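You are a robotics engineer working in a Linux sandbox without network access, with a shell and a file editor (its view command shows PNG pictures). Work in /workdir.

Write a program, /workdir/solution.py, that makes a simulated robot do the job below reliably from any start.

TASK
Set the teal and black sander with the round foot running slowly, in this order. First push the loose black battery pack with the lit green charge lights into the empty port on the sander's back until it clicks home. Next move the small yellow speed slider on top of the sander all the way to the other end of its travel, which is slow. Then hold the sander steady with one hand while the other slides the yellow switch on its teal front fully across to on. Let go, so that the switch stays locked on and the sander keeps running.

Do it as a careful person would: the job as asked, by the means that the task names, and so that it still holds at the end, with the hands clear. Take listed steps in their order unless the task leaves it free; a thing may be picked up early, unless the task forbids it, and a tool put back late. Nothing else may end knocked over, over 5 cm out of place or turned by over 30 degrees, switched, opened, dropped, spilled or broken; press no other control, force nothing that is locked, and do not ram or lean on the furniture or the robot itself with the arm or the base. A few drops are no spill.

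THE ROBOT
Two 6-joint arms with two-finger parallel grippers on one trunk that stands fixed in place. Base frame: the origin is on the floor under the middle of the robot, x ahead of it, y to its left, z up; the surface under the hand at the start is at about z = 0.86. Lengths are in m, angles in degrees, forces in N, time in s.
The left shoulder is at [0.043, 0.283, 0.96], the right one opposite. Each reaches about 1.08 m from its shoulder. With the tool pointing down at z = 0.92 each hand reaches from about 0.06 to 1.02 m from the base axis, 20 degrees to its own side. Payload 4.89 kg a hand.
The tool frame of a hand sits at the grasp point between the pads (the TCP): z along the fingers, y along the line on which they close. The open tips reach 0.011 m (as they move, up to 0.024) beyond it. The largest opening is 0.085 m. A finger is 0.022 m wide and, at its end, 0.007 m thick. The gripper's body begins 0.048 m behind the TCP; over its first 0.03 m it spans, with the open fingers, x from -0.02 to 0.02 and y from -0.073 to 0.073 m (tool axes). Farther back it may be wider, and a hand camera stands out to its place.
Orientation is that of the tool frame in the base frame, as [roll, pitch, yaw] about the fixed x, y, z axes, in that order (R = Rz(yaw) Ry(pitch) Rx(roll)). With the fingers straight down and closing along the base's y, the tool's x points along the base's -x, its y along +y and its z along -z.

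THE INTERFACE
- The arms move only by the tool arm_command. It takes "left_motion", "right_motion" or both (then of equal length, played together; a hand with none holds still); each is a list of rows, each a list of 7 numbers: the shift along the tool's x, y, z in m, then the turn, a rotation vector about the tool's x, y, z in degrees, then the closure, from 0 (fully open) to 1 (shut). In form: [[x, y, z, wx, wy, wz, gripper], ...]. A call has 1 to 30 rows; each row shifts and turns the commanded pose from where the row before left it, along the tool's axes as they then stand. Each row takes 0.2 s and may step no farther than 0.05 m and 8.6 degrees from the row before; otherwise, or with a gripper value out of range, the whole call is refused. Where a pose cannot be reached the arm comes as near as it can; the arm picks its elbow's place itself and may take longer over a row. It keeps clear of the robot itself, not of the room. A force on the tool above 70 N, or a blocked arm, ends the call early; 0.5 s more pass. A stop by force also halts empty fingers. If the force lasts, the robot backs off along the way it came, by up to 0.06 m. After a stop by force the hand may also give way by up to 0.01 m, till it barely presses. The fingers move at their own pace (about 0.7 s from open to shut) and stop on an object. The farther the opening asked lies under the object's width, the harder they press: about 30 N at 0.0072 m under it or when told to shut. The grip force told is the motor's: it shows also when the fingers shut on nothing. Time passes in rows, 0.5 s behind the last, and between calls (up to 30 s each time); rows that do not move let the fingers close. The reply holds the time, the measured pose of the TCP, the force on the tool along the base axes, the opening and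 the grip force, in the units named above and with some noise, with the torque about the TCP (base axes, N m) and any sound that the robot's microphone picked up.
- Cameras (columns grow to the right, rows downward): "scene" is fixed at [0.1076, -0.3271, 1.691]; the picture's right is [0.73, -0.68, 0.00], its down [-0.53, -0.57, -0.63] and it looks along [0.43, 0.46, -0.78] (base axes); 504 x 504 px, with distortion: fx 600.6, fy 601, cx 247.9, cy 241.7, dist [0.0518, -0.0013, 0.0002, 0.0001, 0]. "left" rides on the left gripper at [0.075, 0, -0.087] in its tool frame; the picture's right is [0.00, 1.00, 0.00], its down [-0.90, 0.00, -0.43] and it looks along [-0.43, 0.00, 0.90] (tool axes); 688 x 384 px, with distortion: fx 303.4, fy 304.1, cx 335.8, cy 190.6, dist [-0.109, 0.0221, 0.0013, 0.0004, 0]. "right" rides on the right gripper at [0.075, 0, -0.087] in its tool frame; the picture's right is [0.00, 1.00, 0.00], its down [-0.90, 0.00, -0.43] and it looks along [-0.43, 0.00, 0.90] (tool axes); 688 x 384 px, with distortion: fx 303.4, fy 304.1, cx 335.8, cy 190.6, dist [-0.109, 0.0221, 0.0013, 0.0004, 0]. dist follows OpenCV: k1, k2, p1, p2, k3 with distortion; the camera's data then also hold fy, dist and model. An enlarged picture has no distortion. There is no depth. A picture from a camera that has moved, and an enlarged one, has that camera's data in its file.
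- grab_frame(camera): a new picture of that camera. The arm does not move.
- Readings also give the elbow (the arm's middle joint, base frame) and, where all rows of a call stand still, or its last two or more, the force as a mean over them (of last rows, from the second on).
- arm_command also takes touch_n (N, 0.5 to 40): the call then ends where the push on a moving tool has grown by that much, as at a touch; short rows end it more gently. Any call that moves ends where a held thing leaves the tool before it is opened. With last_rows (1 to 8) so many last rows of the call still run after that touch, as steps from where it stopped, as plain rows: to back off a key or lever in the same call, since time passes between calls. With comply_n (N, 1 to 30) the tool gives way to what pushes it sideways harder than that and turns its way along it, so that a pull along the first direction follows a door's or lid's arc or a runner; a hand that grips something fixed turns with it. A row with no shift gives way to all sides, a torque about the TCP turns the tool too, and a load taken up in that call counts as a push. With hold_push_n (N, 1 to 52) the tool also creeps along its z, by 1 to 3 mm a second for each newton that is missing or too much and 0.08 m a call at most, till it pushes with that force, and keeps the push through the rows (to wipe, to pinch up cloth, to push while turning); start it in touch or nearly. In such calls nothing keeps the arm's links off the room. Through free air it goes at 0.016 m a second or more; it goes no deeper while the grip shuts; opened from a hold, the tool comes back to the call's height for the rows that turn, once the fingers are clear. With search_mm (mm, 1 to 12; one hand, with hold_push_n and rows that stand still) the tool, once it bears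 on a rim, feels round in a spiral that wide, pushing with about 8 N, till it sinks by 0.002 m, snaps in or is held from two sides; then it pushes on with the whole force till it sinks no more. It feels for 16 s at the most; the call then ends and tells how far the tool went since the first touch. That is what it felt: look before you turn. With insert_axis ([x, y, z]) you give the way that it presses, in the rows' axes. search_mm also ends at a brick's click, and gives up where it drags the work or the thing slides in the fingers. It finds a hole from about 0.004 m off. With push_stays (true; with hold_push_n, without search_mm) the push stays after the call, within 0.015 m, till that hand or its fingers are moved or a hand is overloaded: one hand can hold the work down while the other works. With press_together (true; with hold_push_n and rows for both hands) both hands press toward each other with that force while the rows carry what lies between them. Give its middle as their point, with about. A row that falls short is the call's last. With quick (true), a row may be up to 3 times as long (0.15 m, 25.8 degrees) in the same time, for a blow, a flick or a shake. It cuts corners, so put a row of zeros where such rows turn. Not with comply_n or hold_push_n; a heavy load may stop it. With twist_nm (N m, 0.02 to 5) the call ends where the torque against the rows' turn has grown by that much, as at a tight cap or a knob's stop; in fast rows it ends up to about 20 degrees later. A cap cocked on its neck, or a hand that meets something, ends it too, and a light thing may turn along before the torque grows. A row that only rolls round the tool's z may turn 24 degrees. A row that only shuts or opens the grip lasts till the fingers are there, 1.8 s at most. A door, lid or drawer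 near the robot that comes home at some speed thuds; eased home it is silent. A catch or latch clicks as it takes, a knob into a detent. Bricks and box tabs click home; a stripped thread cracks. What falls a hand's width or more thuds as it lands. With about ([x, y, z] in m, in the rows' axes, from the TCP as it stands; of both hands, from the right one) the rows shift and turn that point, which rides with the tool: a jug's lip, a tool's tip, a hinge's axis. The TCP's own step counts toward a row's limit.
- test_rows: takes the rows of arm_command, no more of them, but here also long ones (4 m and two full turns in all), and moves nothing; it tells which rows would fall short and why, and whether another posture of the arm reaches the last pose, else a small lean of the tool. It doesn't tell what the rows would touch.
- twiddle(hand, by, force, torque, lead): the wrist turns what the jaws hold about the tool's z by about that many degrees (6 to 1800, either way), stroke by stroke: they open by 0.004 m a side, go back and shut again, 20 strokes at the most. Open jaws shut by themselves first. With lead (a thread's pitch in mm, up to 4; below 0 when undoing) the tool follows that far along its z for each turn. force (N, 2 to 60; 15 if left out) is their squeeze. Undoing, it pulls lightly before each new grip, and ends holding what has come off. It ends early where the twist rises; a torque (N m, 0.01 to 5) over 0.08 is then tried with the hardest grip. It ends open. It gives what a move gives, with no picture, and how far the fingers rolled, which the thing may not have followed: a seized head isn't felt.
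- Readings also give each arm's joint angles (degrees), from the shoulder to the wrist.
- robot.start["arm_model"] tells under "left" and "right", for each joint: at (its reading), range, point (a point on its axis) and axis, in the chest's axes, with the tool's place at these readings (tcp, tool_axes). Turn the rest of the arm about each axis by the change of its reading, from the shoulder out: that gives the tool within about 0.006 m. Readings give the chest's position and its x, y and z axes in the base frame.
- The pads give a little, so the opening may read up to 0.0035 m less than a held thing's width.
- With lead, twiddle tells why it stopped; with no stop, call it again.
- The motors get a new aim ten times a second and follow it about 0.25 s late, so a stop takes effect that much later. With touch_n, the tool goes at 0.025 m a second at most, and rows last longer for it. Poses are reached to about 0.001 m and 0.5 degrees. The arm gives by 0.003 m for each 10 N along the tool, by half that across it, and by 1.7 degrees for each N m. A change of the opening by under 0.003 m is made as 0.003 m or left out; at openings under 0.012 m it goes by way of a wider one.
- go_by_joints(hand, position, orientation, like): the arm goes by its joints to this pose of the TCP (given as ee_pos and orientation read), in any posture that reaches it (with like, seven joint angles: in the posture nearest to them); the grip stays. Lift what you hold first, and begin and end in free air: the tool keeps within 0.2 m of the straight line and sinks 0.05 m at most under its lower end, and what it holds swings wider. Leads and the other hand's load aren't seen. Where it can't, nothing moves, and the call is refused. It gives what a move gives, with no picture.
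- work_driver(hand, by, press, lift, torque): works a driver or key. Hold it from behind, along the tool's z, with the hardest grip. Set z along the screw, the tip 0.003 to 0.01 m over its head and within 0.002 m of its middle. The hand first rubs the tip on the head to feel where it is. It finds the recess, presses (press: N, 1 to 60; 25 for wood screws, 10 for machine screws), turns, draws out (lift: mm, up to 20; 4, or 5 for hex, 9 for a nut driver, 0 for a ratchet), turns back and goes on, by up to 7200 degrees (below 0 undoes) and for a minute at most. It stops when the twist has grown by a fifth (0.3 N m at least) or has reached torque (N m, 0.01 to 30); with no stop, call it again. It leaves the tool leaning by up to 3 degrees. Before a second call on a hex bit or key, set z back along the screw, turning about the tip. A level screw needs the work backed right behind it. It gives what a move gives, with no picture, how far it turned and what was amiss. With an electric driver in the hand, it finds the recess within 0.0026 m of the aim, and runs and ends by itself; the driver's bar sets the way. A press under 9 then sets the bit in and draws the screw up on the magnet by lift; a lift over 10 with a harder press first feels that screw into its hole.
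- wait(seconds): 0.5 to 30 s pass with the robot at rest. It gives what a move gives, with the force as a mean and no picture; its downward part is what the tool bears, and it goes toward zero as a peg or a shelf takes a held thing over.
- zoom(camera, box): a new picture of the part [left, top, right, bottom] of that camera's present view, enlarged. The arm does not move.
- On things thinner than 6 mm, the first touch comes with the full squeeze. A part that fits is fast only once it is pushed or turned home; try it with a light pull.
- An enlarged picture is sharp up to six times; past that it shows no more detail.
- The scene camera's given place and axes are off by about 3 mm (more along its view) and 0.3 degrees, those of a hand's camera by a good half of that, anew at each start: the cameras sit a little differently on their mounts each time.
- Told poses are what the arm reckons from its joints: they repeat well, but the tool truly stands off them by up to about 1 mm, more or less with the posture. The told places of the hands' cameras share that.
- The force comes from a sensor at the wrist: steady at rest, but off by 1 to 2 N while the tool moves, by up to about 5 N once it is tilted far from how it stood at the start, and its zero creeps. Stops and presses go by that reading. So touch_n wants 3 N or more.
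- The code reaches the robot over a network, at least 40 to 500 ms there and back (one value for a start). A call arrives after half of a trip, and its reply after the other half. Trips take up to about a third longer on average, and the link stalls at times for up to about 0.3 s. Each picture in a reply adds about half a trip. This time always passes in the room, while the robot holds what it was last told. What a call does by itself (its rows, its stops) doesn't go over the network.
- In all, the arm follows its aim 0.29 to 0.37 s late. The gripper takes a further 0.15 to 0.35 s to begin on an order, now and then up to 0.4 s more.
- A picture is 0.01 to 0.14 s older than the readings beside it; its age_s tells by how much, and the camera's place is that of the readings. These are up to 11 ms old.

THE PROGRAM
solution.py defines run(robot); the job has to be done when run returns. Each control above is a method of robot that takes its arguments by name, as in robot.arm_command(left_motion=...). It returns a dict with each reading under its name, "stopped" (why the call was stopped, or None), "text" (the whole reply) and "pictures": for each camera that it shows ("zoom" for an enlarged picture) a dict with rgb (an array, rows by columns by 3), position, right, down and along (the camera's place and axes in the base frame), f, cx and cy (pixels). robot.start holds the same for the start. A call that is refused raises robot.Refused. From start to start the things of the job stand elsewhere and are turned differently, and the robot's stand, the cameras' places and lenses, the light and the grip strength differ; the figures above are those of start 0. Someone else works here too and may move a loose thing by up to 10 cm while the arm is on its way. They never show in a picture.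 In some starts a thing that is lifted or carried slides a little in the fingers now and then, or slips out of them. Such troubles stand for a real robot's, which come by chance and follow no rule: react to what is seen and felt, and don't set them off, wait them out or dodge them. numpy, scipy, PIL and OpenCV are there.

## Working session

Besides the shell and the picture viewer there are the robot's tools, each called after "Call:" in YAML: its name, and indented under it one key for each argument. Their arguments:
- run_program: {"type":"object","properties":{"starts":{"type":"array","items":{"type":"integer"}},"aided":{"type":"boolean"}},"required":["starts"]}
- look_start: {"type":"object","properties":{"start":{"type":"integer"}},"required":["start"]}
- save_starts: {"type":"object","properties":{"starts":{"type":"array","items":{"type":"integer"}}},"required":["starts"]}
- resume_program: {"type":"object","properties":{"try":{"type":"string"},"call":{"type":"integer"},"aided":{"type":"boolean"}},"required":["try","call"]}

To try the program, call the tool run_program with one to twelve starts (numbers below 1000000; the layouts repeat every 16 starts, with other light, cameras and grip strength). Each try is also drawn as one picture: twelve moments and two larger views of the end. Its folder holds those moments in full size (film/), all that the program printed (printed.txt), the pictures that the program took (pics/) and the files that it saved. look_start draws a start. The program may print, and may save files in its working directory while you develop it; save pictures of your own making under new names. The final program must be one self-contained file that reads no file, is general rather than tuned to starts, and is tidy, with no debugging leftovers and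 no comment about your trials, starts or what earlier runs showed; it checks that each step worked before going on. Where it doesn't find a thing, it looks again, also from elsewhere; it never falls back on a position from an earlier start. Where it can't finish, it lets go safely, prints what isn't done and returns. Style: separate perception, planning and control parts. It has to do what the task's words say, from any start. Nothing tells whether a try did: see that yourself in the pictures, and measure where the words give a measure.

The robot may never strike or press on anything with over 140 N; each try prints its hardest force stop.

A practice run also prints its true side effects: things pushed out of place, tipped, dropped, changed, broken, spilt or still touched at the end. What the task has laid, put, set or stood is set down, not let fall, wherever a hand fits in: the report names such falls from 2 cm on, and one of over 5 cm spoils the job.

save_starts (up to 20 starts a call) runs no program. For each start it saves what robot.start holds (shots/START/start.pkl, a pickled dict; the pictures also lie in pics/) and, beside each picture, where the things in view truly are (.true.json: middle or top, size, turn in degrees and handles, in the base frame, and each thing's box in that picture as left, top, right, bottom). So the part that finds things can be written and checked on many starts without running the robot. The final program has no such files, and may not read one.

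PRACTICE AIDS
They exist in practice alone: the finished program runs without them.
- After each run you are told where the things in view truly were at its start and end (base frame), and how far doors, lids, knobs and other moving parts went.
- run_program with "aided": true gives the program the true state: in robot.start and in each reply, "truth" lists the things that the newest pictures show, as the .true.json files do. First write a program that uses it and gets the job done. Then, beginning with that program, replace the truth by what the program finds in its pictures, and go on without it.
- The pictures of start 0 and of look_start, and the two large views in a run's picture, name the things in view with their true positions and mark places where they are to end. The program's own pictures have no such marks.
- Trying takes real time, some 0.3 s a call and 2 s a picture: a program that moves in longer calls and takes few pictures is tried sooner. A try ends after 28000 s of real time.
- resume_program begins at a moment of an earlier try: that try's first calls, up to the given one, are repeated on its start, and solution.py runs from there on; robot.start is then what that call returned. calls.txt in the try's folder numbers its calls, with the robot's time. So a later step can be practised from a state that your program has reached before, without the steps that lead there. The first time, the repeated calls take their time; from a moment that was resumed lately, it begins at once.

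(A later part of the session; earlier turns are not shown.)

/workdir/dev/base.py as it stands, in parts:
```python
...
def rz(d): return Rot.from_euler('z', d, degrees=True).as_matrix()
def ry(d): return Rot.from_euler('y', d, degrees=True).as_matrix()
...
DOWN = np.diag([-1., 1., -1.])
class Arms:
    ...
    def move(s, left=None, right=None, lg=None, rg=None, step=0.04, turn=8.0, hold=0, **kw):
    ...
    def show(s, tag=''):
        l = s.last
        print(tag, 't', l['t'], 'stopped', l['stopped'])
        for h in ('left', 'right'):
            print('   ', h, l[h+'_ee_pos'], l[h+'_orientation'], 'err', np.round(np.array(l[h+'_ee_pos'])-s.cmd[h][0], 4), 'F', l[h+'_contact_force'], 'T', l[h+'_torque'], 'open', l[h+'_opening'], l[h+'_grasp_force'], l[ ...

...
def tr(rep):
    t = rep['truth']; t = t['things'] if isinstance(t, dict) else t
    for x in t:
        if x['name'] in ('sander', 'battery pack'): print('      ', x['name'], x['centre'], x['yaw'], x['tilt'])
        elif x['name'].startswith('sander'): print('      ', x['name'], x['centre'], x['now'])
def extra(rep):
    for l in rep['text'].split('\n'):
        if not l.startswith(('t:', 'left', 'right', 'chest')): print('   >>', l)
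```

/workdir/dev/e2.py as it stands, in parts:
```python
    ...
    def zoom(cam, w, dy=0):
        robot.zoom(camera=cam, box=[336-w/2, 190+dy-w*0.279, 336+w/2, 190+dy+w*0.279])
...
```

```bash
cd /workdir; cat > dev/mont.py <<'EOF'
import cv2,glob,numpy as np,sys
def mont(fs,out='v/a.png',cols=2,W=688,H=384,gamma=0.7):
    ims=[]
    for f in fs:
        i=cv2.imread(f) if isinstance(f,str) else f
        if i.shape[1]>i.shape[0]*1.3: i=i[::-1,::-1]
        s=min(W/i.shape[1],H/i.shape[0]); i=cv2.resize(i,None,fx=s,fy=s,interpolation=cv2.INTER_AREA)[:H,:W]
        i=(255*(i/255.)**gamma).astype('uint8')
        i=cv2.copyMakeBorder(i,0,H-i.shape[0],0,W-i.shape[1],0)
        if isinstance(f,str): cv2.putText(i,f.split('/')[1][:14]+' '+f.split('/')[-1][:-4],(4,14),0,0.45,(255,0,255),1)
        ims.append(i)
    while len(ims)%cols: ims.append(np.zeros_like(ims[0]))
    cv2.imwrite(out,np.vstack([np.hstack(ims[i:i+cols]) for i in range(0,len(ims),cols)]))
if __name__=='__main__': mont(sys.argv[1:])
EOF
cat runs/005_start15/calls.txt | tr '\n' ';'; python3 dev/mont.py $(ls runs/005_start15/pics/*.png | tail -8)
```

```text
1 0.2 s grab_frame;2 3.9 s arm_command;3 6.1 s arm_command;4 6.4 s grab_frame;5 11.9 s arm_command;6 12.2 s grab_frame;7 16.2 s arm_command;8 16.5 s grab_frame;9 18.9 s arm_command;10 21.7 s arm_command;11 21.9 s grab_frame;12 25.0 s arm_command;13 25.3 s zoom;14 27.5 s arm_command;15 29.5 s arm_command;16 31.5 s arm_command;17 33.4 s arm_command;18 35.5 s arm_command;19 37.6 s arm_command;20 39.6 s arm_command;21 41.6 s arm_command;22 41.9 s zoom;23 42.3 s grab_frame;
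```

View /workdir/v/a.png

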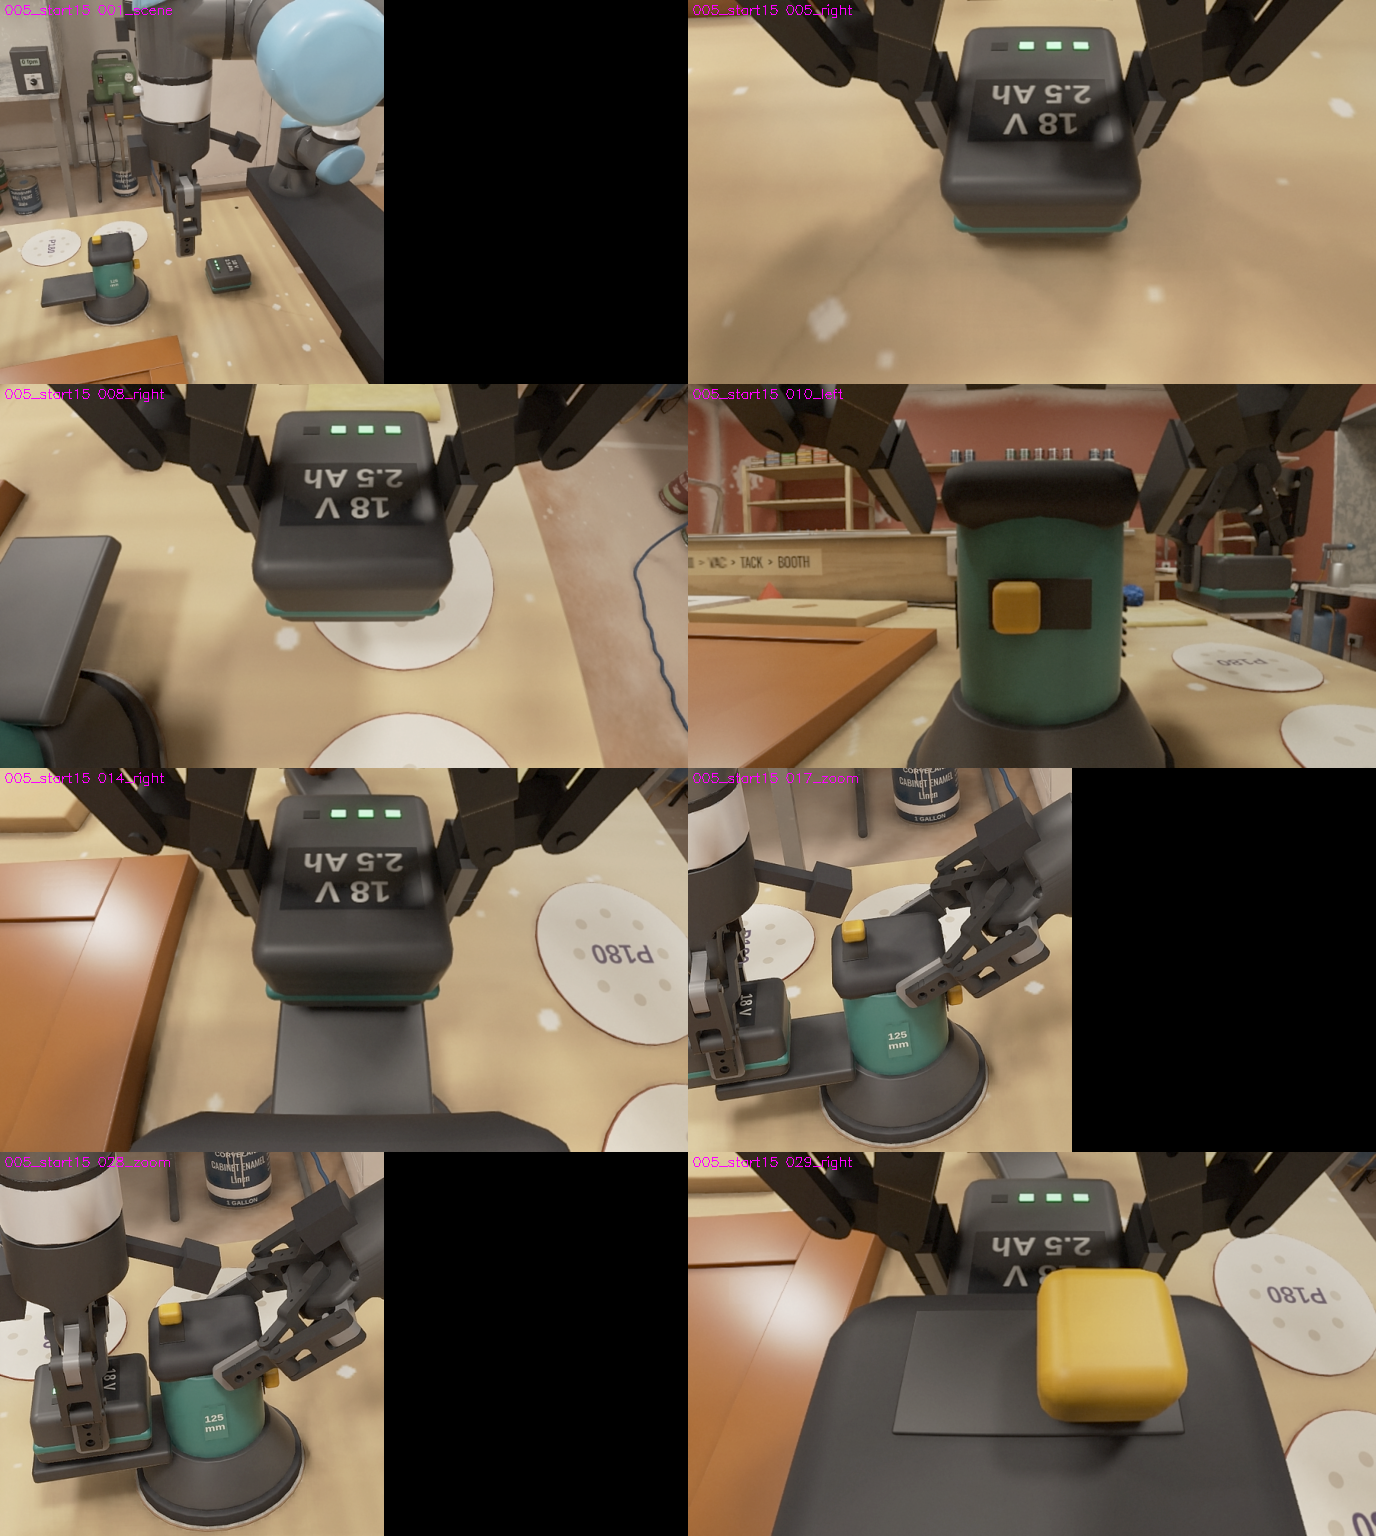

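```bash
cd /workdir; cat > dev/e4.py <<'EOF'
def run(robot):
    A = Arms(robot); A.grip = dict(left=1.0, right=1.0)
    foot = np.array([0.62, 0, 0.0]); psi = 0
    S = lambda u, v, z: foot + rz(psi) @ np.array([u, v, z])
    RD = rz(psi) @ DOWN; RF = rz(psi) @ ry(-60) @ DOWN
    z = 0.9461
    A.cmd['right'] = (S(0.075, 0, z), RD); A.cmd['left'] = (S(-0.02, 0, 0.984), RF)
    for u in np.arange(0.072, 0.05, -0.003):
        A.move(right=(S(u, 0, z), RD), step=0.001, hold=2); A.show('slide %.3f' % u); extra(A.last)
        if A.last['stopped'] or A.last['right_contact_force'][0] > 40: break
    tr(robot.zoom(camera='scene', box=[40, 230, 240, 430]))
    A.move(right=(S(0.075, 0, z), RD), step=0.002, hold=2); A.show('back'); extra(A.last)
    tr(robot.zoom(camera='scene', box=[40, 230, 240, 430]))
    A.move(right=(S(0.082, 0, z), RD), step=0.002, hold=2); A.show('back'); extra(A.last)
    tr(robot.zoom(camera='scene', box=[40, 230, 240, 430]))
EOF
cat dev/base.py dev/e4.py > solution.py
```

```text
(no output)
```

Call:
resume_program:
  try: "runs/005_start15"
  call: 21
  aided: true

```text
start 15: the program ran to its end; ended at 67 s after 13 calls; force stops 0; side effects: sander is still touched; pack sander is still touched; picture: runs/006_start15/film.png
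truly, at the start (base frame, m): sander middle [0.653, 0.0, 0.929], turned -90.0 degrees; sander speed slider middle [0.642, -0.007, 1.002], slid to 0.014 (shut 0.0, open 0.014); sander switch middle [0.578, 0.007, 0.947], slid to 0.0 (shut 0.0, open 0.014); battery pack middle [0.4, 0.0, 0.882], turned 90.0 degrees; used sanding disc middle [0.62, 0.0, 0.861], turned 90.0 degrees; varnished door middle [0.675, 0.335, 0.869], turned 90.0 degrees; new sanding disc middle [0.6, -0.19, 0.861], turned 90.0 degrees; new sanding disc middle [0.75, -0.19, 0.861], turned 90.0 degrees; heat gun middle [0.875, 0.008, 0.949], turned -65.0 degrees
truly, at the end (base frame, m): sander middle [0.647, -0.001, 0.93], turned -90.0 degrees; sander speed slider middle [0.638, -0.007, 1.004], slid to 0.014 (shut 0.0, open 0.014); sander switch middle [0.572, 0.007, 0.95], slid to 0.0 (shut 0.0, open 0.014); battery pack middle [0.7, 0.0, 0.935], turned 90.0 degrees; used sanding disc middle [0.611, -0.001, 0.863], turned 90.0 degrees; heat gun middle [0.875, 0.008, 0.949], turned -65.0 degrees; new sanding disc middle [0.75, -0.19, 0.861], turned 90.0 degrees; new sanding disc middle [0.6, -0.19, 0.861], turned 90.0 degrees; tack cloth middle [0.96, -0.18, 0.863], its own corners [[1.02, -0.241, 0.861], [1.021, -0.236, 0.863], [1.018, -0.236, 0.864], [1.014, -0.24, 0.866]], 27% lying open; varnished door middle [0.675, 0.335, 0.869], turned 90.0 degrees
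truly, parts that move: sander speed slider slides from 0 (shut) to 14 (open) mm: 14 at the start, 14 to 14 on the way, 14 at the end; sander switch slides from 0 (shut) to 14 (open) mm: 0 at the start, 0 to 0 on the way, 0 at the end
.0] T [-0.12, -0.18, -0.1] open 0.0698 28.7 [38.0, 29.2, 0.0, 111.8, 194.8, 122.1, 21.1]
    right [0.6837, -0.0012, 0.9463] [179.9, 1.0, 179.8] err [ 0.0067 -0.0012  0.0002] F [27.9, 0.8, -6.1] T [0.11, -0.13, -0.03] open 0.0619 28.8 [23.7, 37.6, 0.0, 68.8, 107.3, 90.3, 24.0]
slide 0.054 t 57.0 stopped None
    left [0.5908, -0.0022, 0.9868] [-179.9, 59.8, 179.6] err [-0.0092 -0.0022  0.0028] F [-27.1, 0.0, 4.0] T [-0.17, -0.05, -0.3] open 0.0698 28.4 [37.9, 28.9, 0.0, 112.0, 194.6, 121.7, 21.1]
    right [0.6797, -0.0019, 0.9461] [179.9, 0.9, 179.8] err [ 0.0057 -0.0019  0.    ] F [28.4, -0.6, -7.6] T [0.08, -0.15, 0.04] open 0.0619 29.2 [23.8, 37.1, 0.0, 69.6, 107.5, 90.3, 24.0]
slide 0.051 t 59.1 stopped None
    left [0.5899, -0.002, 0.987] [-180.0, 59.7, 179.6] err [-0.0101 -0.002   0.003 ] F [-29.8, 0.6, 3.9] T [-0.17, -0.04, -0.29] open 0.0698 28.6 [38.0, 28.8, 0.0, 112.0, 194.5, 121.8, 21.2]
    right [0.6783, -0.0018, 0.9463] [-180.0, 1.3, 179.8] err [ 0.0073 -0.0018  0.0002] F [32.9, -0.2, -8.5] T [0.07, -0.39, 0.04] open 0.0619 28.5 [23.9, 36.8, 0.0, 70.1, 108.1, 90.5, 24.1]
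       sander [0.638, -0.002, 0.93] -91.0 2
       sander speed slider [0.63, -0.009, 1.004] 0.014
       sander switch [0.564, 0.005, 0.951] 0.0
       battery pack [0.681, -0.002, 0.934] 90.0 2
back t 63.6 stopped None
    left [0.5974, -0.0003, 0.9868] [-179.5, 60.5, -179.7] err [-0.0026 -0.0003  0.0028] F [-6.9, 0.5, 3.1] T [-0.26, -0.32, -0.18] open 0.0698 28.3 [37.5, 29.7, 0.0, 111.4, 195.6, 121.8, 20.8]
    right [0.692, -0.0001, 0.9455] [180.0, 0.0, -180.0] err [-0.003  -0.0001 -0.0006] F [-0.2, -0.1, -3.7] T [-0.02, -0.02, 0.0] open 0.0619 28.4 [23.4, 39.1, 0.0, 65.9, 105.1, 90.0, 23.4]
       sander [0.646, -0.001, 0.93] -90.0 2
       sander speed slider [0.638, -0.007, 1.004] 0.014
       sander switch [0.571, 0.007, 0.951] 0.0
       battery pack [0.694, 0.0, 0.934] 90.0 4
back t 66.2 stopped None
    left [0.5979, -0.0001, 0.9862] [-179.5, 60.5, -179.6] err [-0.0021 -0.0001  0.0022] F [-5.1, 0.6, 2.3] T [-0.25, -0.39, -0.11] open 0.0698 29.0 [37.5, 29.8, 0.0, 111.3, 195.6, 121.9, 20.9]
    right [0.6979, -0.0004, 0.9467] [180.0, -0.1, -180.0] err [-0.0041 -0.0004  0.0006] F [-2.1, -1.1, -2.2] T [-0.04, 0.06, 0.0] open 0.0619 29.7 [23.2, 39.9, 0.0, 64.4, 104.3, 90.0, 23.2]
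       sander [0.647, -0.001, 0.93] -90.0 2
       sander speed slider [0.638, -0.007, 1.004] 0.014
       sander switch [0.572, 0.007, 0.95] 0.0
       battery pack [0.7, 0.0, 0.935] 90.0 4
```

```bash
cd /workdir; cat $(ls -d runs/* | tail -1)/printed.txt | cut -c1-150
```

```text
slide 0.072 t 43.8 stopped None
    left [0.5948, -0.0007, 0.9847] [-179.9, 59.9, -179.9] err [-0.0052 -0.0007  0.0007] F [-15.7, 1.3, 0.4] T [-0.24, -0.12, -0.09] open 0.0698 28.7 [
    right [0.6974, -0.0009, 0.947] [180.0, 1.4, 179.8] err [ 0.0054 -0.0009  0.0009] F [19.3, 0.0, -3.6] T [-0.01, -0.54, 0.0] open 0.0619 28.9 [23.4,
slide 0.069 t 46.0 stopped None
    left [0.5932, -0.0011, 0.9853] [179.7, 59.6, 179.5] err [-0.0068 -0.0011  0.0013] F [-20.4, 0.9, 1.6] T [-0.11, 0.01, -0.17] open 0.0698 29.1 [37.
    right [0.695, -0.0014, 0.9474] [179.9, 1.7, 179.8] err [ 0.006  -0.0014  0.0013] F [23.3, 0.5, -4.6] T [0.06, -0.65, 0.0] open 0.0619 28.9 [23.4, 
slide 0.066 t 48.2 stopped None
    left [0.5922, -0.0012, 0.9859] [179.9, 59.7, 179.7] err [-0.0078 -0.0012  0.0019] F [-22.4, 1.3, 2.6] T [-0.14, 0.0, -0.14] open 0.0698 29.0 [37.8
    right [0.6931, -0.0016, 0.9475] [179.9, 1.9, 179.8] err [ 0.0071 -0.0016  0.0014] F [27.5, 0.7, -3.5] T [0.03, -0.67, 0.01] open 0.0619 29.4 [23.5
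slide 0.063 t 50.4 stopped None
    left [0.593, -0.0014, 0.9866] [179.9, 59.8, 179.7] err [-0.007  -0.0014  0.0026] F [-20.2, 0.5, 3.6] T [-0.15, -0.05, -0.16] open 0.0698 29.2 [37.
    right [0.685, -0.0007, 0.9459] [180.0, 0.1, 179.9] err [ 0.002  -0.0007 -0.0002] F [14.9, -0.3, -4.3] T [0.04, 0.18, 0.0] open 0.0619 28.5 [23.6, 
slide 0.060 t 52.6 stopped None
    left [0.5925, -0.0015, 0.9863] [179.9, 60.1, 179.7] err [-0.0075 -0.0015  0.0023] F [-22.3, 1.3, 2.8] T [-0.15, -0.23, -0.21] open 0.0698 28.3 [37
    right [0.6846, -0.0009, 0.946] [179.9, 0.5, 179.7] err [ 0.0046 -0.0009 -0.0001] F [22.1, 1.8, -4.8] T [0.09, 0.1, -0.08] open 0.0619 28.6 [23.6, 
slide 0.057 t 54.7 stopped None
    left [0.5915, -0.0018, 0.9858] [179.8, 60.0, 179.6] err [-0.0085 -0.0018  0.0018] F [-25.2, 1.0, 2.0] T [-0.12, -0.18, -0.1] open 0.0698 28.7 [38.
    right [0.6837, -0.0012, 0.9463] [179.9, 1.0, 179.8] err [ 0.0067 -0.0012  0.0002] F [27.9, 0.8, -6.1] T [0.11, -0.13, -0.03] open 0.0619 28.8 [23.
slide 0.054 t 57.0 stopped None
    left [0.5908, -0.0022, 0.9868] [-179.9, 59.8, 179.6] err [-0.0092 -0.0022  0.0028] F [-27.1, 0.0, 4.0] T [-0.17, -0.05, -0.3] open 0.0698 28.4 [37
    right [0.6797, -0.0019, 0.9461] [179.9, 0.9, 179.8] err [ 0.0057 -0.0019  0.    ] F [28.4, -0.6, -7.6] T [0.08, -0.15, 0.04] open 0.0619 29.2 [23.
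slide 0.051 t 59.1 stopped None
    left [0.5899, -0.002, 0.987] [-180.0, 59.7, 179.6] err [-0.0101 -0.002   0.003 ] F [-29.8, 0.6, 3.9] T [-0.17, -0.04, -0.29] open 0.0698 28.6 [38.
    right [0.6783, -0.0018, 0.9463] [-180.0, 1.3, 179.8] err [ 0.0073 -0.0018  0.0002] F [32.9, -0.2, -8.5] T [0.07, -0.39, 0.04] open 0.0619 28.5 [23
       sander [0.638, -0.002, 0.93] -91.0 2
       sander speed slider [0.63, -0.009, 1.004] 0.014
       sander switch [0.564, 0.005, 0.951] 0.0
       battery pack [0.681, -0.002, 0.934] 90.0 2
back t 63.6 stopped None
    left [0.5974, -0.0003, 0.9868] [-179.5, 60.5, -179.7] err [-0.0026 -0.0003  0.0028] F [-6.9, 0.5, 3.1] T [-0.26, -0.32, -0.18] open 0.0698 28.3 [3
    right [0.692, -0.0001, 0.9455] [180.0, 0.0, -180.0] err [-0.003  -0.0001 -0.0006] F [-0.2, -0.1, -3.7] T [-0.02, -0.02, 0.0] open 0.0619 28.4 [23.
       sander [0.646, -0.001, 0.93] -90.0 2
       sander speed slider [0.638, -0.007, 1.004] 0.014
       sander switch [0.571, 0.007, 0.951] 0.0
       battery pack [0.694, 0.0, 0.934] 90.0 4
back t 66.2 stopped None
    left [0.5979, -0.0001, 0.9862] [-179.5, 60.5, -179.6] err [-0.0021 -0.0001  0.0022] F [-5.1, 0.6, 2.3] T [-0.25, -0.39, -0.11] open 0.0698 29.0 [3
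    right [0.6979, -0.0004, 0.9467] [180.0, -0.1, -180.0] err [-0.0041 -0.0004  0.0006] F [-2.1, -1.1, -2.2] T [-0.04, 0.06, 0.0] open 0.0619 29.7 [23
       sander [0.647, -0.001, 0.93] -90.0 2
       sander speed slider [0.638, -0.007, 1.004] 0.014
       sander switch [0.572, 0.007, 0.95] 0.0
       battery pack [0.7, 0.0, 0.935] 90.0 4
```

```bash
cd /workdir; cat > dev/e5.py <<'EOF'
def run(robot):
    A = Arms(robot)
    r = robot.zoom(camera='scene', box=[0, 0, 140, 140]); print(r['truth'])
    R = rz(50) @ ry(-20) @ DOWN
    A.move(left=([0.62, 0.72, 1.15], R), hold=2); A.show('l')
    r = robot.grab_frame(camera='left'); print(r['truth'])
    robot.zoom(camera='left', box=[186, 100, 486, 270])
    R = rz(90) @ ry(-15) @ DOWN
    A.move(left=([0.72, 0.75, 1.15], R), hold=2); A.show('l')
    r = robot.grab_frame(camera='left')
EOF
cat dev/base.py dev/e5.py > solution.py
```

```text
(no output)
```

Call:
run_program:
  starts: [7]
  aided: true

```text
start 7: the program ran to its end; ended at 6 s after 6 calls; force stops 0; side effects: none; picture: runs/007_start7/film.png
truly, at the start (base frame, m): sander middle [0.588, -0.065, 0.929], turned -112.0 degrees; sander speed slider middle [0.575, -0.068, 1.002], slid to 0.014 (shut 0.0, open 0.014); sander switch middle [0.52, -0.031, 0.947], slid to 0.0 (shut 0.0, open 0.014); new sanding disc middle [0.55, -0.24, 0.861], turned 90.0 degrees; varnished door middle [0.625, 0.285, 0.869], turned 90.0 degrees; new sanding disc middle [0.7, -0.24, 0.861], turned 90.0 degrees; battery pack middle [0.35, -0.05, 0.882], turned 90.0 degrees; used sanding disc middle [0.557, -0.053, 0.861], turned 68.0 degrees
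truly, at the end (base frame, m): sander middle [0.588, -0.065, 0.929], turned -112.0 degrees; sander speed slider middle [0.575, -0.068, 1.002], slid to 0.014 (shut 0.0, open 0.014); sander switch middle [0.52, -0.031, 0.947], slid to 0.0 (shut 0.0, open 0.014); dusty door middle [0.625, 0.785, 0.869], turned 92.0 degrees; inner seated hinge screw middle [0.855, 0.834, 0.882], slid to 0.01 (shut 0.0, open 0.01); outer seated hinge screw middle [0.855, 0.886, 0.882], slid to 0.01 (shut 0.0, open 0.01); hinged door middle [0.915, 0.75, 0.876], turned 90.0 degrees; new sanding disc middle [0.55, -0.24, 0.861], turned 90.0 degrees; battery pack middle [0.768, 1.08, 0.994], turned -90.0 degrees; black cabinet knob middle [0.83, 0.995, 0.873], turned 90.0 degrees; hand vacuum dust cup flap middle [0.78, 1.08, 0.922], turned to 0.0 degrees (shut 0.0, open 85.0); hand vacuum middle [0.65, 1.08, 0.943], turned -90.0 degrees; new sanding disc middle [0.7, -0.24, 0.861], turned 90.0 degrees; battery pack middle [0.35, -0.05, 0.882], turned 90.0 degrees; used sanding disc middle [0.557, -0.053, 0.861], turned 68.0 degrees
truly, parts that move: sander speed slider slides from 0 (shut) to 14 (open) mm: 14 at the start, 14 to 14 on the way, 14 at the end; sander switch slides from 0 (shut) to 14 (open) mm: 0 at the start, 0 to 0 on the way, 0 at the end; outer proud hinge screw slides from 0 (shut) to 10 (open) mm: 0 at the start, 0 to 0 on the way, 0 at the end; inner proud hinge screw slides from 0 (shut) to 10 (open) mm: 0 at the start, 0 to 0 on the way, 0 at the end; inner seated hinge screw slides from 0 (shut) to 10 (open) mm: 10 at the start, 10 to 10 on the way, 10 at the end; outer seated hinge screw slides from 0 (shut) to 10 (open) mm: 10 at the start, 10 to 10 on the way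, 10 at the end; hand vacuum dust cup flap turns from 0 (shut) to 85 (open) degrees: 0 at the start, 0 to 0 on the way, 0 at the end
sander', 'centre': [0.588, -0.065, 0.929], 'size': [0.123, 0.189, 0.134], 'yaw': -112.0, 'tilt': 0, 'foot_top_z': [0.862, 0.996]}, {'name': 'sander speed slider', 'centre': [0.575, -0.068, 1.002], 'handles': [[0.575, -0.068, 1.004]], 'moves': 'slides', 'axis': [-0.37, -0.93, 0.0], 'now': 0.014, 'shut_open': [0.0, 0.014]}, {'name': 'sander switch', 'centre': [0.52, -0.031, 0.947], 'handles': [[0.519, -0.03, 0.947]], 'moves': 'slides', 'axis': [-0.37, -0.93, 0.0], 'now': 0.0, 'shut_open': [0.0, 0.014]}, {'name': 'dusty door', 'centre': [0.625, 0.785, 0.869], 'size': [0.43, 0.28, 0.019], 'yaw': 92.0, 'tilt': 0, 'foot_top_z': [0.86, 0.879]}, {'name': 'inner proud hinge screw', 'centre': [0.855, 0.666, 0.892], 'moves': 'slides', 'axis': [0.0, 0.0, -1.0], 'now': 0.0, 'shut_open': [0.0, 0.01]}, {'name': 'new sanding disc', 'centre': [0.55, -0.24, 0.861], 'size': [0.128, 0.128, 0.002], 'yaw': 90.0, 'tilt': 180, 'foot_top_z': [0.86, 0.862]}, {'name': 'outer proud hinge screw', 'centre': [0.855, 0.614, 0.892], 'moves': 'slides', 'axis': [0.0, 0.0, -1.0], 'now': 0.0, 'shut_open': [0.0, 0.01]}, {'name': 'hinged door', 'centre': [0.915, 0.75, 0.876], 'size': [0.36, 0.2, 0.033], 'yaw': 90.0, 'tilt': 0, 'foot_top_z': [0.86, 0.893]}, {'name': 'battery pack', 'centre': [0.768, 1.08, 0.994], 'size': [0.062, 0.078, 0.044], 'yaw': -90.0, 'tilt': 0, 'foot_top_z': [0.972, 1.016]}, {'name': 'new sanding disc', 'centre': [0.7, -0.24, 0.861], 'size': [0.128, 0.128, 0.002], 'yaw': 90.0, 'tilt': 180, 'foot_top_z': [0.86, 0.862]}, {'name': 'battery pack', 'centre': [0.35, -0.05, 0.882], 'size': [0.062, 0.078, 0.044], 'yaw': 90.0, 'tilt': 0, 'foot_top_z': [0.86, 0.904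]}, {'name': 'hand vacuum', 'centre': [0.65, 1.08, 0.943], 'size': [0.1, 0.315, 0.166], 'yaw': -90.0, 'tilt': 0, 'foot_top_z': [0.86, 1.026]}, {'name': 'used sanding disc', 'centre': [0.557, -0.053, 0.861], 'size': [0.128, 0.128, 0.002], 'yaw': 68.0, 'tilt': 180, 'foot_top_z': [0.86, 0.862]}, {'name': 'black cabinet knob', 'centre': [0.83, 0.995, 0.873], 'size': [0.033, 0.033, 0.027], 'yaw': 90.0, 'tilt': 0, 'foot_top_z': [0.86, 0.887]}]
l t 6.3 stopped None
    left [0.7196, 0.7493, 1.1501] [179.8, 15.0, -90.0] err [-0.0004 -0.0007  0.0001] F [0.7, 0.7, 0.7] T [-0.13, 0.11, 0.04] open 0.0851 0.1 [-32.8, 29.7, 0.0, 54.4, 92.2, 102.6, 56.3]
    right [0.4705, -0.305, 1.2061] [180.0, 0.0, 179.9] err [ 0.     -0.0001  0.    ] F [0.2, -0.2, 0.3] T [0.01, 0.02, -0.02] open 0.0851 0.0 [-2.7, -11.0, 0.0, 90.5, 79.5, 90.0, -2.6]
```

```bash
cd /workdir; R=$(ls -d runs/* | tail -1); cat $R/printed.txt | cut -c1-3500; python3 dev/mont.py $(ls $R/pics/*.png | tail -4)
```

```text
[{'name': 'sander', 'centre': [0.588, -0.065, 0.929], 'size': [0.123, 0.189, 0.134], 'yaw': -112.0, 'tilt': 0, 'foot_top_z': [0.862, 0.996]}, {'name': 'sander speed slider', 'centre': [0.575, -0.068, 1.002], 'handles': [[0.575, -0.068, 1.004]], 'moves': 'slides', 'axis': [-0.37, -0.93, 0.0], 'now': 0.014, 'shut_open': [0.0, 0.014]}, {'name': 'sander switch', 'centre': [0.52, -0.031, 0.947], 'handles': [[0.519, -0.03, 0.947]], 'moves': 'slides', 'axis': [-0.37, -0.93, 0.0], 'now': 0.0, 'shut_open': [0.0, 0.014]}, {'name': 'varnished door', 'centre': [0.625, 0.285, 0.869], 'size': [0.43, 0.3, 0.019], 'yaw': 90.0, 'tilt': 0, 'foot_top_z': [0.86, 0.879]}, {'name': 'new sanding disc', 'centre': [0.55, -0.24, 0.861], 'size': [0.128, 0.128, 0.002], 'yaw': 90.0, 'tilt': 180, 'foot_top_z': [0.86, 0.862]}, {'name':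 'new sanding disc', 'centre': [0.7, -0.24, 0.861], 'size': [0.128, 0.128, 0.002], 'yaw': 90.0, 'tilt': 180, 'foot_top_z': [0.86, 0.862]}, {'name': 'battery pack', 'centre': [0.35, -0.05, 0.882], 'size': [0.062, 0.078, 0.044], 'yaw': 90.0, 'tilt': 0, 'foot_top_z': [0.86, 0.904]}, {'name': 'used sanding disc', 'centre': [0.557, -0.053, 0.861], 'size': [0.128, 0.128, 0.002], 'yaw': 68.0, 'tilt': 180, 'foot_top_z': [0.86, 0.862]}]
l t 3.8 stopped None
    left [0.6199, 0.7201, 1.1498] [-179.9, 19.9, -130.2] err [-0.0001  0.0001 -0.0002] F [0.7, 0.5, 0.6] T [-0.06, 0.12, 0.02] open 0.0851 0.1 [-38.9, 7.9, 0.0, 87.5, 115.0, 93.6, 10.2]
    right [0.4706, -0.3047, 1.2061] [180.0, 0.0, 180.0] err [0.0001 0.0002 0.    ] F [0.0, -0.2, 0.1] T [0.03, 0.0, 0.0] open 0.0851 0.1 [-2.7, -10.9, 0.0, 90.5, 79.5, 90.0, -2.6]
[{'name': 'sander', 'centre': [0.588, -0.065, 0.929], 'size': [0.123, 0.189, 0.134], 'yaw': -112.0, 'tilt': 0, 'foot_top_z': [0.862, 0.996]}, {'name': 'sander speed slider', 'centre': [0.575, -0.068, 1.002], 'handles': [[0.575, -0.068, 1.004]], 'moves': 'slides', 'axis': [-0.37, -0.93, 0.0], 'now': 0.014, 'shut_open': [0.0, 0.014]}, {'name': 'sander switch', 'centre': [0.52, -0.031, 0.947], 'handles': [[0.519, -0.03, 0.947]], 'moves': 'slides', 'axis': [-0.37, -0.93, 0.0], 'now': 0.0, 'shut_open': [0.0, 0.014]}, {'name': 'dusty door', 'centre': [0.625, 0.785, 0.869], 'size': [0.43, 0.28, 0.019], 'yaw': 92.0, 'tilt': 0, 'foot_top_z': [0.86, 0.879]}, {'name': 'inner proud hinge screw', 'centre': [0.855, 0.666, 0.892], 'moves': 'slides', 'axis': [0.0, 0.0, -1.0], 'now': 0.0, 'shut_open': [0.0, 0.01]}, {'name': 'new sanding disc', 'centre': [0.55, -0.24, 0.861], 'size': [0.128, 0.128, 0.002], 'yaw': 90.0, 'tilt': 180, 'foot_top_z': [0.86, 0.862]}, {'name': 'outer proud hinge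 screw', 'centre': [0.855, 0.614, 0.892], 'moves': 'slides', 'axis': [0.0, 0.0, -1.0], 'now': 0.0, 'shut_open': [0.0, 0.01]}, {'name': 'hinged door', 'centre': [0.915, 0.75, 0.876], 'size': [0.36, 0.2, 0.033], 'yaw': 90.0, 'tilt': 0, 'foot_top_z': [0.86, 0.893]}, {'name': 'battery pack', 'centre': [0.768, 1.08, 0.994], 'size': [0.062, 0.078, 0.044], 'yaw': -90.0, 'tilt': 0, 'foot_top_z': [0.972, 1.016]}, {'name': 'new sanding disc', 'centre': [0.7, -0.24, 0.861], 'size': [0.128, 0.128, 0.002], 'yaw': 90.0, 'tilt': 180, 'foot_top_z': [0.86, 0.862]}, {'name': 'battery pack', 'centre': [0.35, -0.05, 0.882], 'size': [0.062, 0.078, 0.044], 'yaw': 90.0, 'tilt': 0, 'foot_top_z': [0.86, 0.904]}, {'name': 'hand vacuum', 'centre': [0.65, 1.08, 0.943], 'size': [0.1, 0.315, 0.166], 'yaw': -90.0, 'tilt': 0, 'foot_top_z': [0.86, 1.026]}, {'name': 'used sanding disc', 'centre': [0.557, -0.053, 0.861], 'size': [0.128, 0.128, 0.002], 'yaw': 68.0, 'tilt': 180, 'foot_top_z': [0.86, 0.862]}, {'name': 'black cabinet knob', 'centre': [0.83, 0.995, 0.873], 'size': [0.033, 0.033, 0.027], 'yaw': 90.0, 'tilt': 0, 'foot_top_z': [0.86, 0.887]}]
l t 6.3 stopped None
    left [0.7196, 0.7493, 1.1501] [179.8, 15.0, -90.0] err [-0.0004 -0.0007  0.0001] F [0.7, 0.7, 0.7] T [-0.13, 0.11, 0.04] open 0.0851 0.1 [-32.8, 29.7, 0.0, 54.4, 92.2, 102.6, 56.3]
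    right [0.4705, -0.305, 1.2061] [180.0, 0.0, 179.9] err [ 0.     -0.0001  0.    ] F [0.2, -0.2, 0.3] T [0.01, 0.02, -0.02] open 0.0851 0.0 [-2.7, -11.0, 0.0, 90.5, 79.5, 90.0, -2.6]
```

View /workdir/v/a.png

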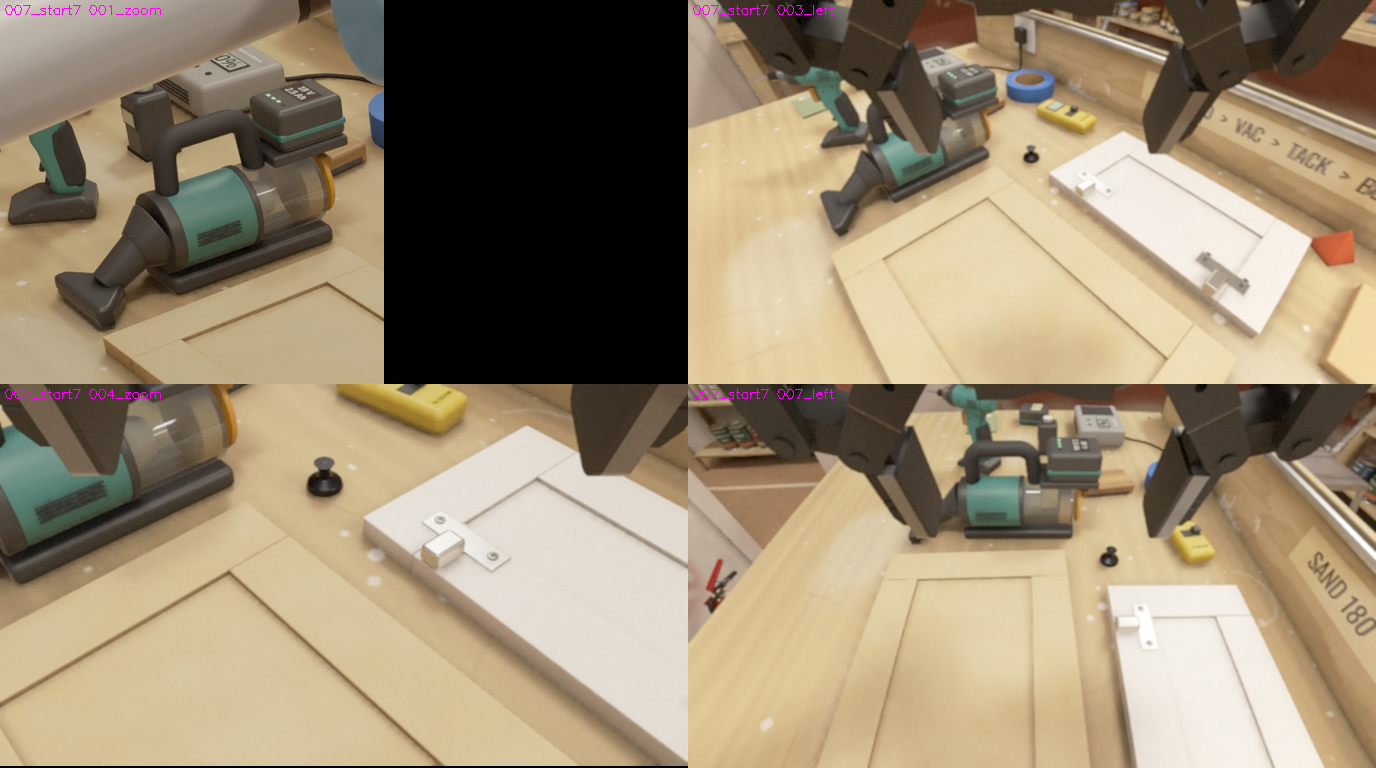

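```bash
cd /workdir; cat > dev/e4.py <<'EOF'
def run(robot):
    A = Arms(robot); A.grip = dict(left=1.0, right=1.0)
    foot = np.array([0.62, 0, 0.0]); psi = 0
    S = lambda u, v, z: foot + rz(psi) @ np.array([u, v, z])
    RD = rz(psi) @ DOWN; RF = rz(psi) @ ry(-60) @ DOWN
    A.cmd['right'] = (S(0.085, 0, 0.9461), RD); A.cmd['left'] = (S(-0.02, 0, 0.984), RF)
    for z in np.arange(0.944, 0.925, -0.003):
        A.move(right=(S(0.083, 0, z), RD), step=0.001, hold=2); A.show('down %.3f' % z); extra(A.last)
        if A.last['stopped'] or A.last['right_contact_force'][2] > 30: break
    print(A.last['text'])
    tr(robot.zoom(camera='scene', box=[40, 230, 240, 430]))
    A.move(right=(S(0.083, 0, 0.95), RD), step=0.002, hold=2); A.show('back'); extra(A.last)
    tr(robot.zoom(camera='scene', box=[40, 230, 240, 430]))
EOF
cat dev/base.py dev/e4.py > solution.py
```

```text
(no output)
```

Call:
resume_program:
  try: "runs/005_start15"
  call: 19
  aided: true

```text
start 15: the program ran to its end; ended at 58 s after 10 calls; force stops 0; side effects: sander is still touched; pack sander is still touched; picture: runs/008_start15/film.png
truly, at the start (base frame, m): sander middle [0.653, 0.0, 0.929], turned -90.0 degrees; sander speed slider middle [0.642, -0.007, 1.002], slid to 0.014 (shut 0.0, open 0.014); sander switch middle [0.578, 0.007, 0.947], slid to 0.0 (shut 0.0, open 0.014); battery pack middle [0.4, 0.0, 0.882], turned 90.0 degrees; used sanding disc middle [0.62, 0.0, 0.861], turned 90.0 degrees; varnished door middle [0.675, 0.335, 0.869], turned 90.0 degrees; new sanding disc middle [0.6, -0.19, 0.861], turned 90.0 degrees; new sanding disc middle [0.75, -0.19, 0.861], turned 90.0 degrees; heat gun middle [0.875, 0.008, 0.949],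 turned -65.0 degrees
truly, at the end (base frame, m): sander middle [0.652, 0.0, 0.93], turned -90.0 degrees; sander speed slider middle [0.641, -0.007, 1.003], slid to 0.014 (shut 0.0, open 0.014); sander switch middle [0.577, 0.007, 0.947], slid to 0.0 (shut 0.0, open 0.014); battery pack middle [0.704, 0.0, 0.935], turned 90.0 degrees; used sanding disc middle [0.62, -0.001, 0.861], turned 90.0 degrees; heat gun middle [0.875, 0.008, 0.949], turned -65.0 degrees; new sanding disc middle [0.75, -0.19, 0.861], turned 90.0 degrees; new sanding disc middle [0.6, -0.19, 0.861], turned 90.0 degrees; tack cloth middle [0.96, -0.18, 0.863], its own corners [[1.02, -0.241, 0.861], [1.021, -0.236, 0.863], [1.018, -0.236, 0.864], [1.014, -0.24, 0.866]], 27% lying open; varnished door middle [0.675, 0.335, 0.869], turned 90.0 degrees
truly, parts that move: sander speed slider slides from 0 (shut) to 14 (open) mm: 14 at the start, 14 to 14 on the way, 14 at the end; sander switch slides from 0 (shut) to 14 (open) mm: 0 at the start, 0 to 0 on the way, 0 at the end
01] open 0.0619 29.0 [23.1, 40.4, 0.0, 64.1, 105.2, 90.2, 23.1]
down 0.929 t 50.6 stopped None
    left [0.5997, -0.0, 0.9846] [179.8, 59.9, 179.9] err [-0.0003 -0.      0.0006] F [1.6, 0.7, -0.8] T [-0.15, -0.09, -0.15] open 0.0698 28.8 [37.3, 29.8, 0.0, 111.0, 194.7, 121.7, 20.9]
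    right [0.7043, 0.0, 0.9447] [179.7, 0.9, 180.0] err [0.0013 0.     0.0157] F [1.7, -0.9, 28.3] T [0.0, -0.03, -0.01] open 0.0619 29.1 [23.1, 40.3, 0.0, 64.4, 105.6, 90.1, 23.1]
down 0.926 t 52.8 stopped None
    left [0.5996, -0.0, 0.9846] [179.8, 60.0, 180.0] err [-0.0004 -0.      0.0006] F [1.4, 0.9, -0.3] T [-0.14, -0.08, -0.23] open 0.0698 28.5 [37.3, 29.8, 0.0, 111.0, 194.8, 121.8, 20.9]
    right [0.704, 0.0001, 0.9407] [179.8, 0.8, 180.0] err [0.001  0.0001 0.0147] F [2.4, -1.1, 26.5] T [-0.06, 0.0, 0.0] open 0.0619 28.9 [23.1, 40.5, 0.0, 64.7, 106.0, 90.1, 23.1]
t: 52.8
left_ee_pos: [0.5996, -0.0, 0.9846]
left_orientation: [179.8, 60.0, 180.0]
left_contact_force: [1.4, 0.9, -0.3]
left_mean force: [0.92, 0.56, -0.53]
left_torque: [-0.14, -0.08, -0.23]
left_opening: 0.0698
left_grasp_force: 28.5
left_joint angles: [37.3, 29.8, 0.0, 111.0, 194.8, 121.8, 20.9]
left_elbow: [0.2241, 0.2859, 1.3291]
right_ee_pos: [0.704, 0.0001, 0.9407]
right_orientation: [179.8, 0.8, 180.0]
right_contact_force: [2.4, -1.1, 26.5]
right_mean force: [1.95, -0.76, 26.84]
right_torque: [-0.06, 0.0, 0.0]
right_opening: 0.0619
right_grasp_force: 28.9
right_joint angles: [23.1, 40.5, 0.0, 64.7, 106.0, 90.1, 23.1]
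right_elbow: [0.3111, -0.305, 1.2832]
right joints allow a turn about the tool's z of: [150.0, -190.0]
chest position: [-0.0006, -0.0, 0.96]
chest axes: [[1.0, 0.0, 0.0005], [0.0, 1.0, 0.0], [-0.0005, 0.0, 1.0]]
       sander [0.653, 0.0, 0.929] -90.0 0
       sander speed slider [0.642, -0.007, 1.002] 0.014
       sander switch [0.578, 0.007, 0.947] 0.0
       battery pack [0.705, 0.0, 0.934] 90.0 0
back t 57.2 stopped None
    left [0.5981, -0.0002, 0.9852] [-179.7, 60.5, -179.8] err [-0.0019 -0.0002  0.0012] F [-6.6, 0.7, -0.2] T [-0.09, -0.48, -0.17] open 0.0698 28.6 [37.5, 29.9, 0.0, 111.3, 195.7, 122.0, 20.8]
    right [0.7033, -0.0003, 0.9417] [180.0, 0.5, 179.9] err [ 0.0003 -0.0003 -0.0083] F [5.2, 0.0, -14.3] T [-0.01, -0.3, -0.05] open 0.0619 28.6 [23.2, 40.4, 0.0, 64.5, 105.3, 90.2, 23.2]
       sander [0.652, 0.0, 0.93] -90.0 0
       sander speed slider [0.641, -0.007, 1.003] 0.014
       sander switch [0.577, 0.007, 0.947] 0.0
       battery pack [0.704, 0.0, 0.935] 90.0 0
```

```bash
cd /workdir; cat $(ls -d runs/* | tail -1)/printed.txt | cut -c1-140
```

```text
down 0.944 t 39.6 stopped None
    left [0.5995, -0.0, 0.9845] [179.9, 60.1, 179.9] err [-0.0005 -0.      0.0005] F [-2.0, 1.1, -0.5] T [-0.14, -0.25, -0.18] open 0.0698 2
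    right [0.7037, 0.0, 0.9463] [179.9, 0.3, -180.0] err [0.0007 0.     0.0023] F [5.4, 0.7, 0.6] T [0.07, 0.0, -0.01] open 0.0619 29.0 [23.
down 0.941 t 41.8 stopped None
    left [0.5995, -0.0, 0.9845] [179.9, 60.1, -180.0] err [-0.0005 -0.      0.0005] F [-1.0, 1.1, -0.7] T [-0.14, -0.23, -0.14] open 0.0698 
    right [0.7039, 0.0002, 0.9461] [179.9, 0.2, -180.0] err [0.0009 0.0002 0.0051] F [2.6, -0.8, 6.5] T [0.06, 0.04, 0.01] open 0.0619 29.0 
down 0.938 t 44.0 stopped None
    left [0.5996, -0.0, 0.9845] [179.9, 60.1, -180.0] err [-0.0004 -0.      0.0005] F [-0.8, 1.2, -0.8] T [-0.16, -0.24, -0.14] open 0.0698 
    right [0.7039, 0.0003, 0.946] [179.9, 0.3, -180.0] err [0.0009 0.0003 0.008 ] F [2.2, -1.5, 12.3] T [0.08, 0.08, 0.01] open 0.0619 28.7 
down 0.935 t 46.2 stopped None
    left [0.5995, -0.0, 0.9845] [179.9, 60.0, 179.9] err [-0.0005 -0.      0.0005] F [-0.2, 0.6, -0.4] T [-0.11, -0.15, -0.07] open 0.0698 2
    right [0.7043, 0.0, 0.9451] [179.9, 0.4, 180.0] err [0.0013 0.     0.0101] F [4.7, 1.0, 17.6] T [-0.08, 0.13, -0.07] open 0.0619 29.0 [2
   >> heard: snap
down 0.932 t 48.4 stopped None
    left [0.5996, -0.0, 0.9845] [179.9, 60.0, 179.9] err [-0.0004 -0.      0.0005] F [1.4, 0.9, -0.8] T [-0.17, -0.21, -0.17] open 0.0698 28
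    right [0.7042, 0.0, 0.945] [179.9, 0.8, -180.0] err [0.0012 0.     0.013 ] F [2.7, -0.4, 23.5] T [-0.05, 0.08, 0.01] open 0.0619 29.0 [2
down 0.929 t 50.6 stopped None
    left [0.5997, -0.0, 0.9846] [179.8, 59.9, 179.9] err [-0.0003 -0.      0.0006] F [1.6, 0.7, -0.8] T [-0.15, -0.09, -0.15] open 0.0698 28
    right [0.7043, 0.0, 0.9447] [179.7, 0.9, 180.0] err [0.0013 0.     0.0157] F [1.7, -0.9, 28.3] T [0.0, -0.03, -0.01] open 0.0619 29.1 [2
down 0.926 t 52.8 stopped None
    left [0.5996, -0.0, 0.9846] [179.8, 60.0, 180.0] err [-0.0004 -0.      0.0006] F [1.4, 0.9, -0.3] T [-0.14, -0.08, -0.23] open 0.0698 28
    right [0.704, 0.0001, 0.9407] [179.8, 0.8, 180.0] err [0.001  0.0001 0.0147] F [2.4, -1.1, 26.5] T [-0.06, 0.0, 0.0] open 0.0619 28.9 [2
t: 52.8
left_ee_pos: [0.5996, -0.0, 0.9846]
left_orientation: [179.8, 60.0, 180.0]
left_contact_force: [1.4, 0.9, -0.3]
left_mean force: [0.92, 0.56, -0.53]
left_torque: [-0.14, -0.08, -0.23]
left_opening: 0.0698
left_grasp_force: 28.5
left_joint angles: [37.3, 29.8, 0.0, 111.0, 194.8, 121.8, 20.9]
left_elbow: [0.2241, 0.2859, 1.3291]
right_ee_pos: [0.704, 0.0001, 0.9407]
right_orientation: [179.8, 0.8, 180.0]
right_contact_force: [2.4, -1.1, 26.5]
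right_mean force: [1.95, -0.76, 26.84]
right_torque: [-0.06, 0.0, 0.0]
right_opening: 0.0619
right_grasp_force: 28.9
right_joint angles: [23.1, 40.5, 0.0, 64.7, 106.0, 90.1, 23.1]
right_elbow: [0.3111, -0.305, 1.2832]
right joints allow a turn about the tool's z of: [150.0, -190.0]
chest position: [-0.0006, -0.0, 0.96]
chest axes: [[1.0, 0.0, 0.0005], [0.0, 1.0, 0.0], [-0.0005, 0.0, 1.0]]
       sander [0.653, 0.0, 0.929] -90.0 0
       sander speed slider [0.642, -0.007, 1.002] 0.014
       sander switch [0.578, 0.007, 0.947] 0.0
       battery pack [0.705, 0.0, 0.934] 90.0 0
back t 57.2 stopped None
    left [0.5981, -0.0002, 0.9852] [-179.7, 60.5, -179.8] err [-0.0019 -0.0002  0.0012] F [-6.6, 0.7, -0.2] T [-0.09, -0.48, -0.17] open 0.0
    right [0.7033, -0.0003, 0.9417] [180.0, 0.5, 179.9] err [ 0.0003 -0.0003 -0.0083] F [5.2, 0.0, -14.3] T [-0.01, -0.3, -0.05] open 0.0619
       sander [0.652, 0.0, 0.93] -90.0 0
       sander speed slider [0.641, -0.007, 1.003] 0.014
       sander switch [0.577, 0.007, 0.947] 0.0
       battery pack [0.704, 0.0, 0.935] 90.0 0
```

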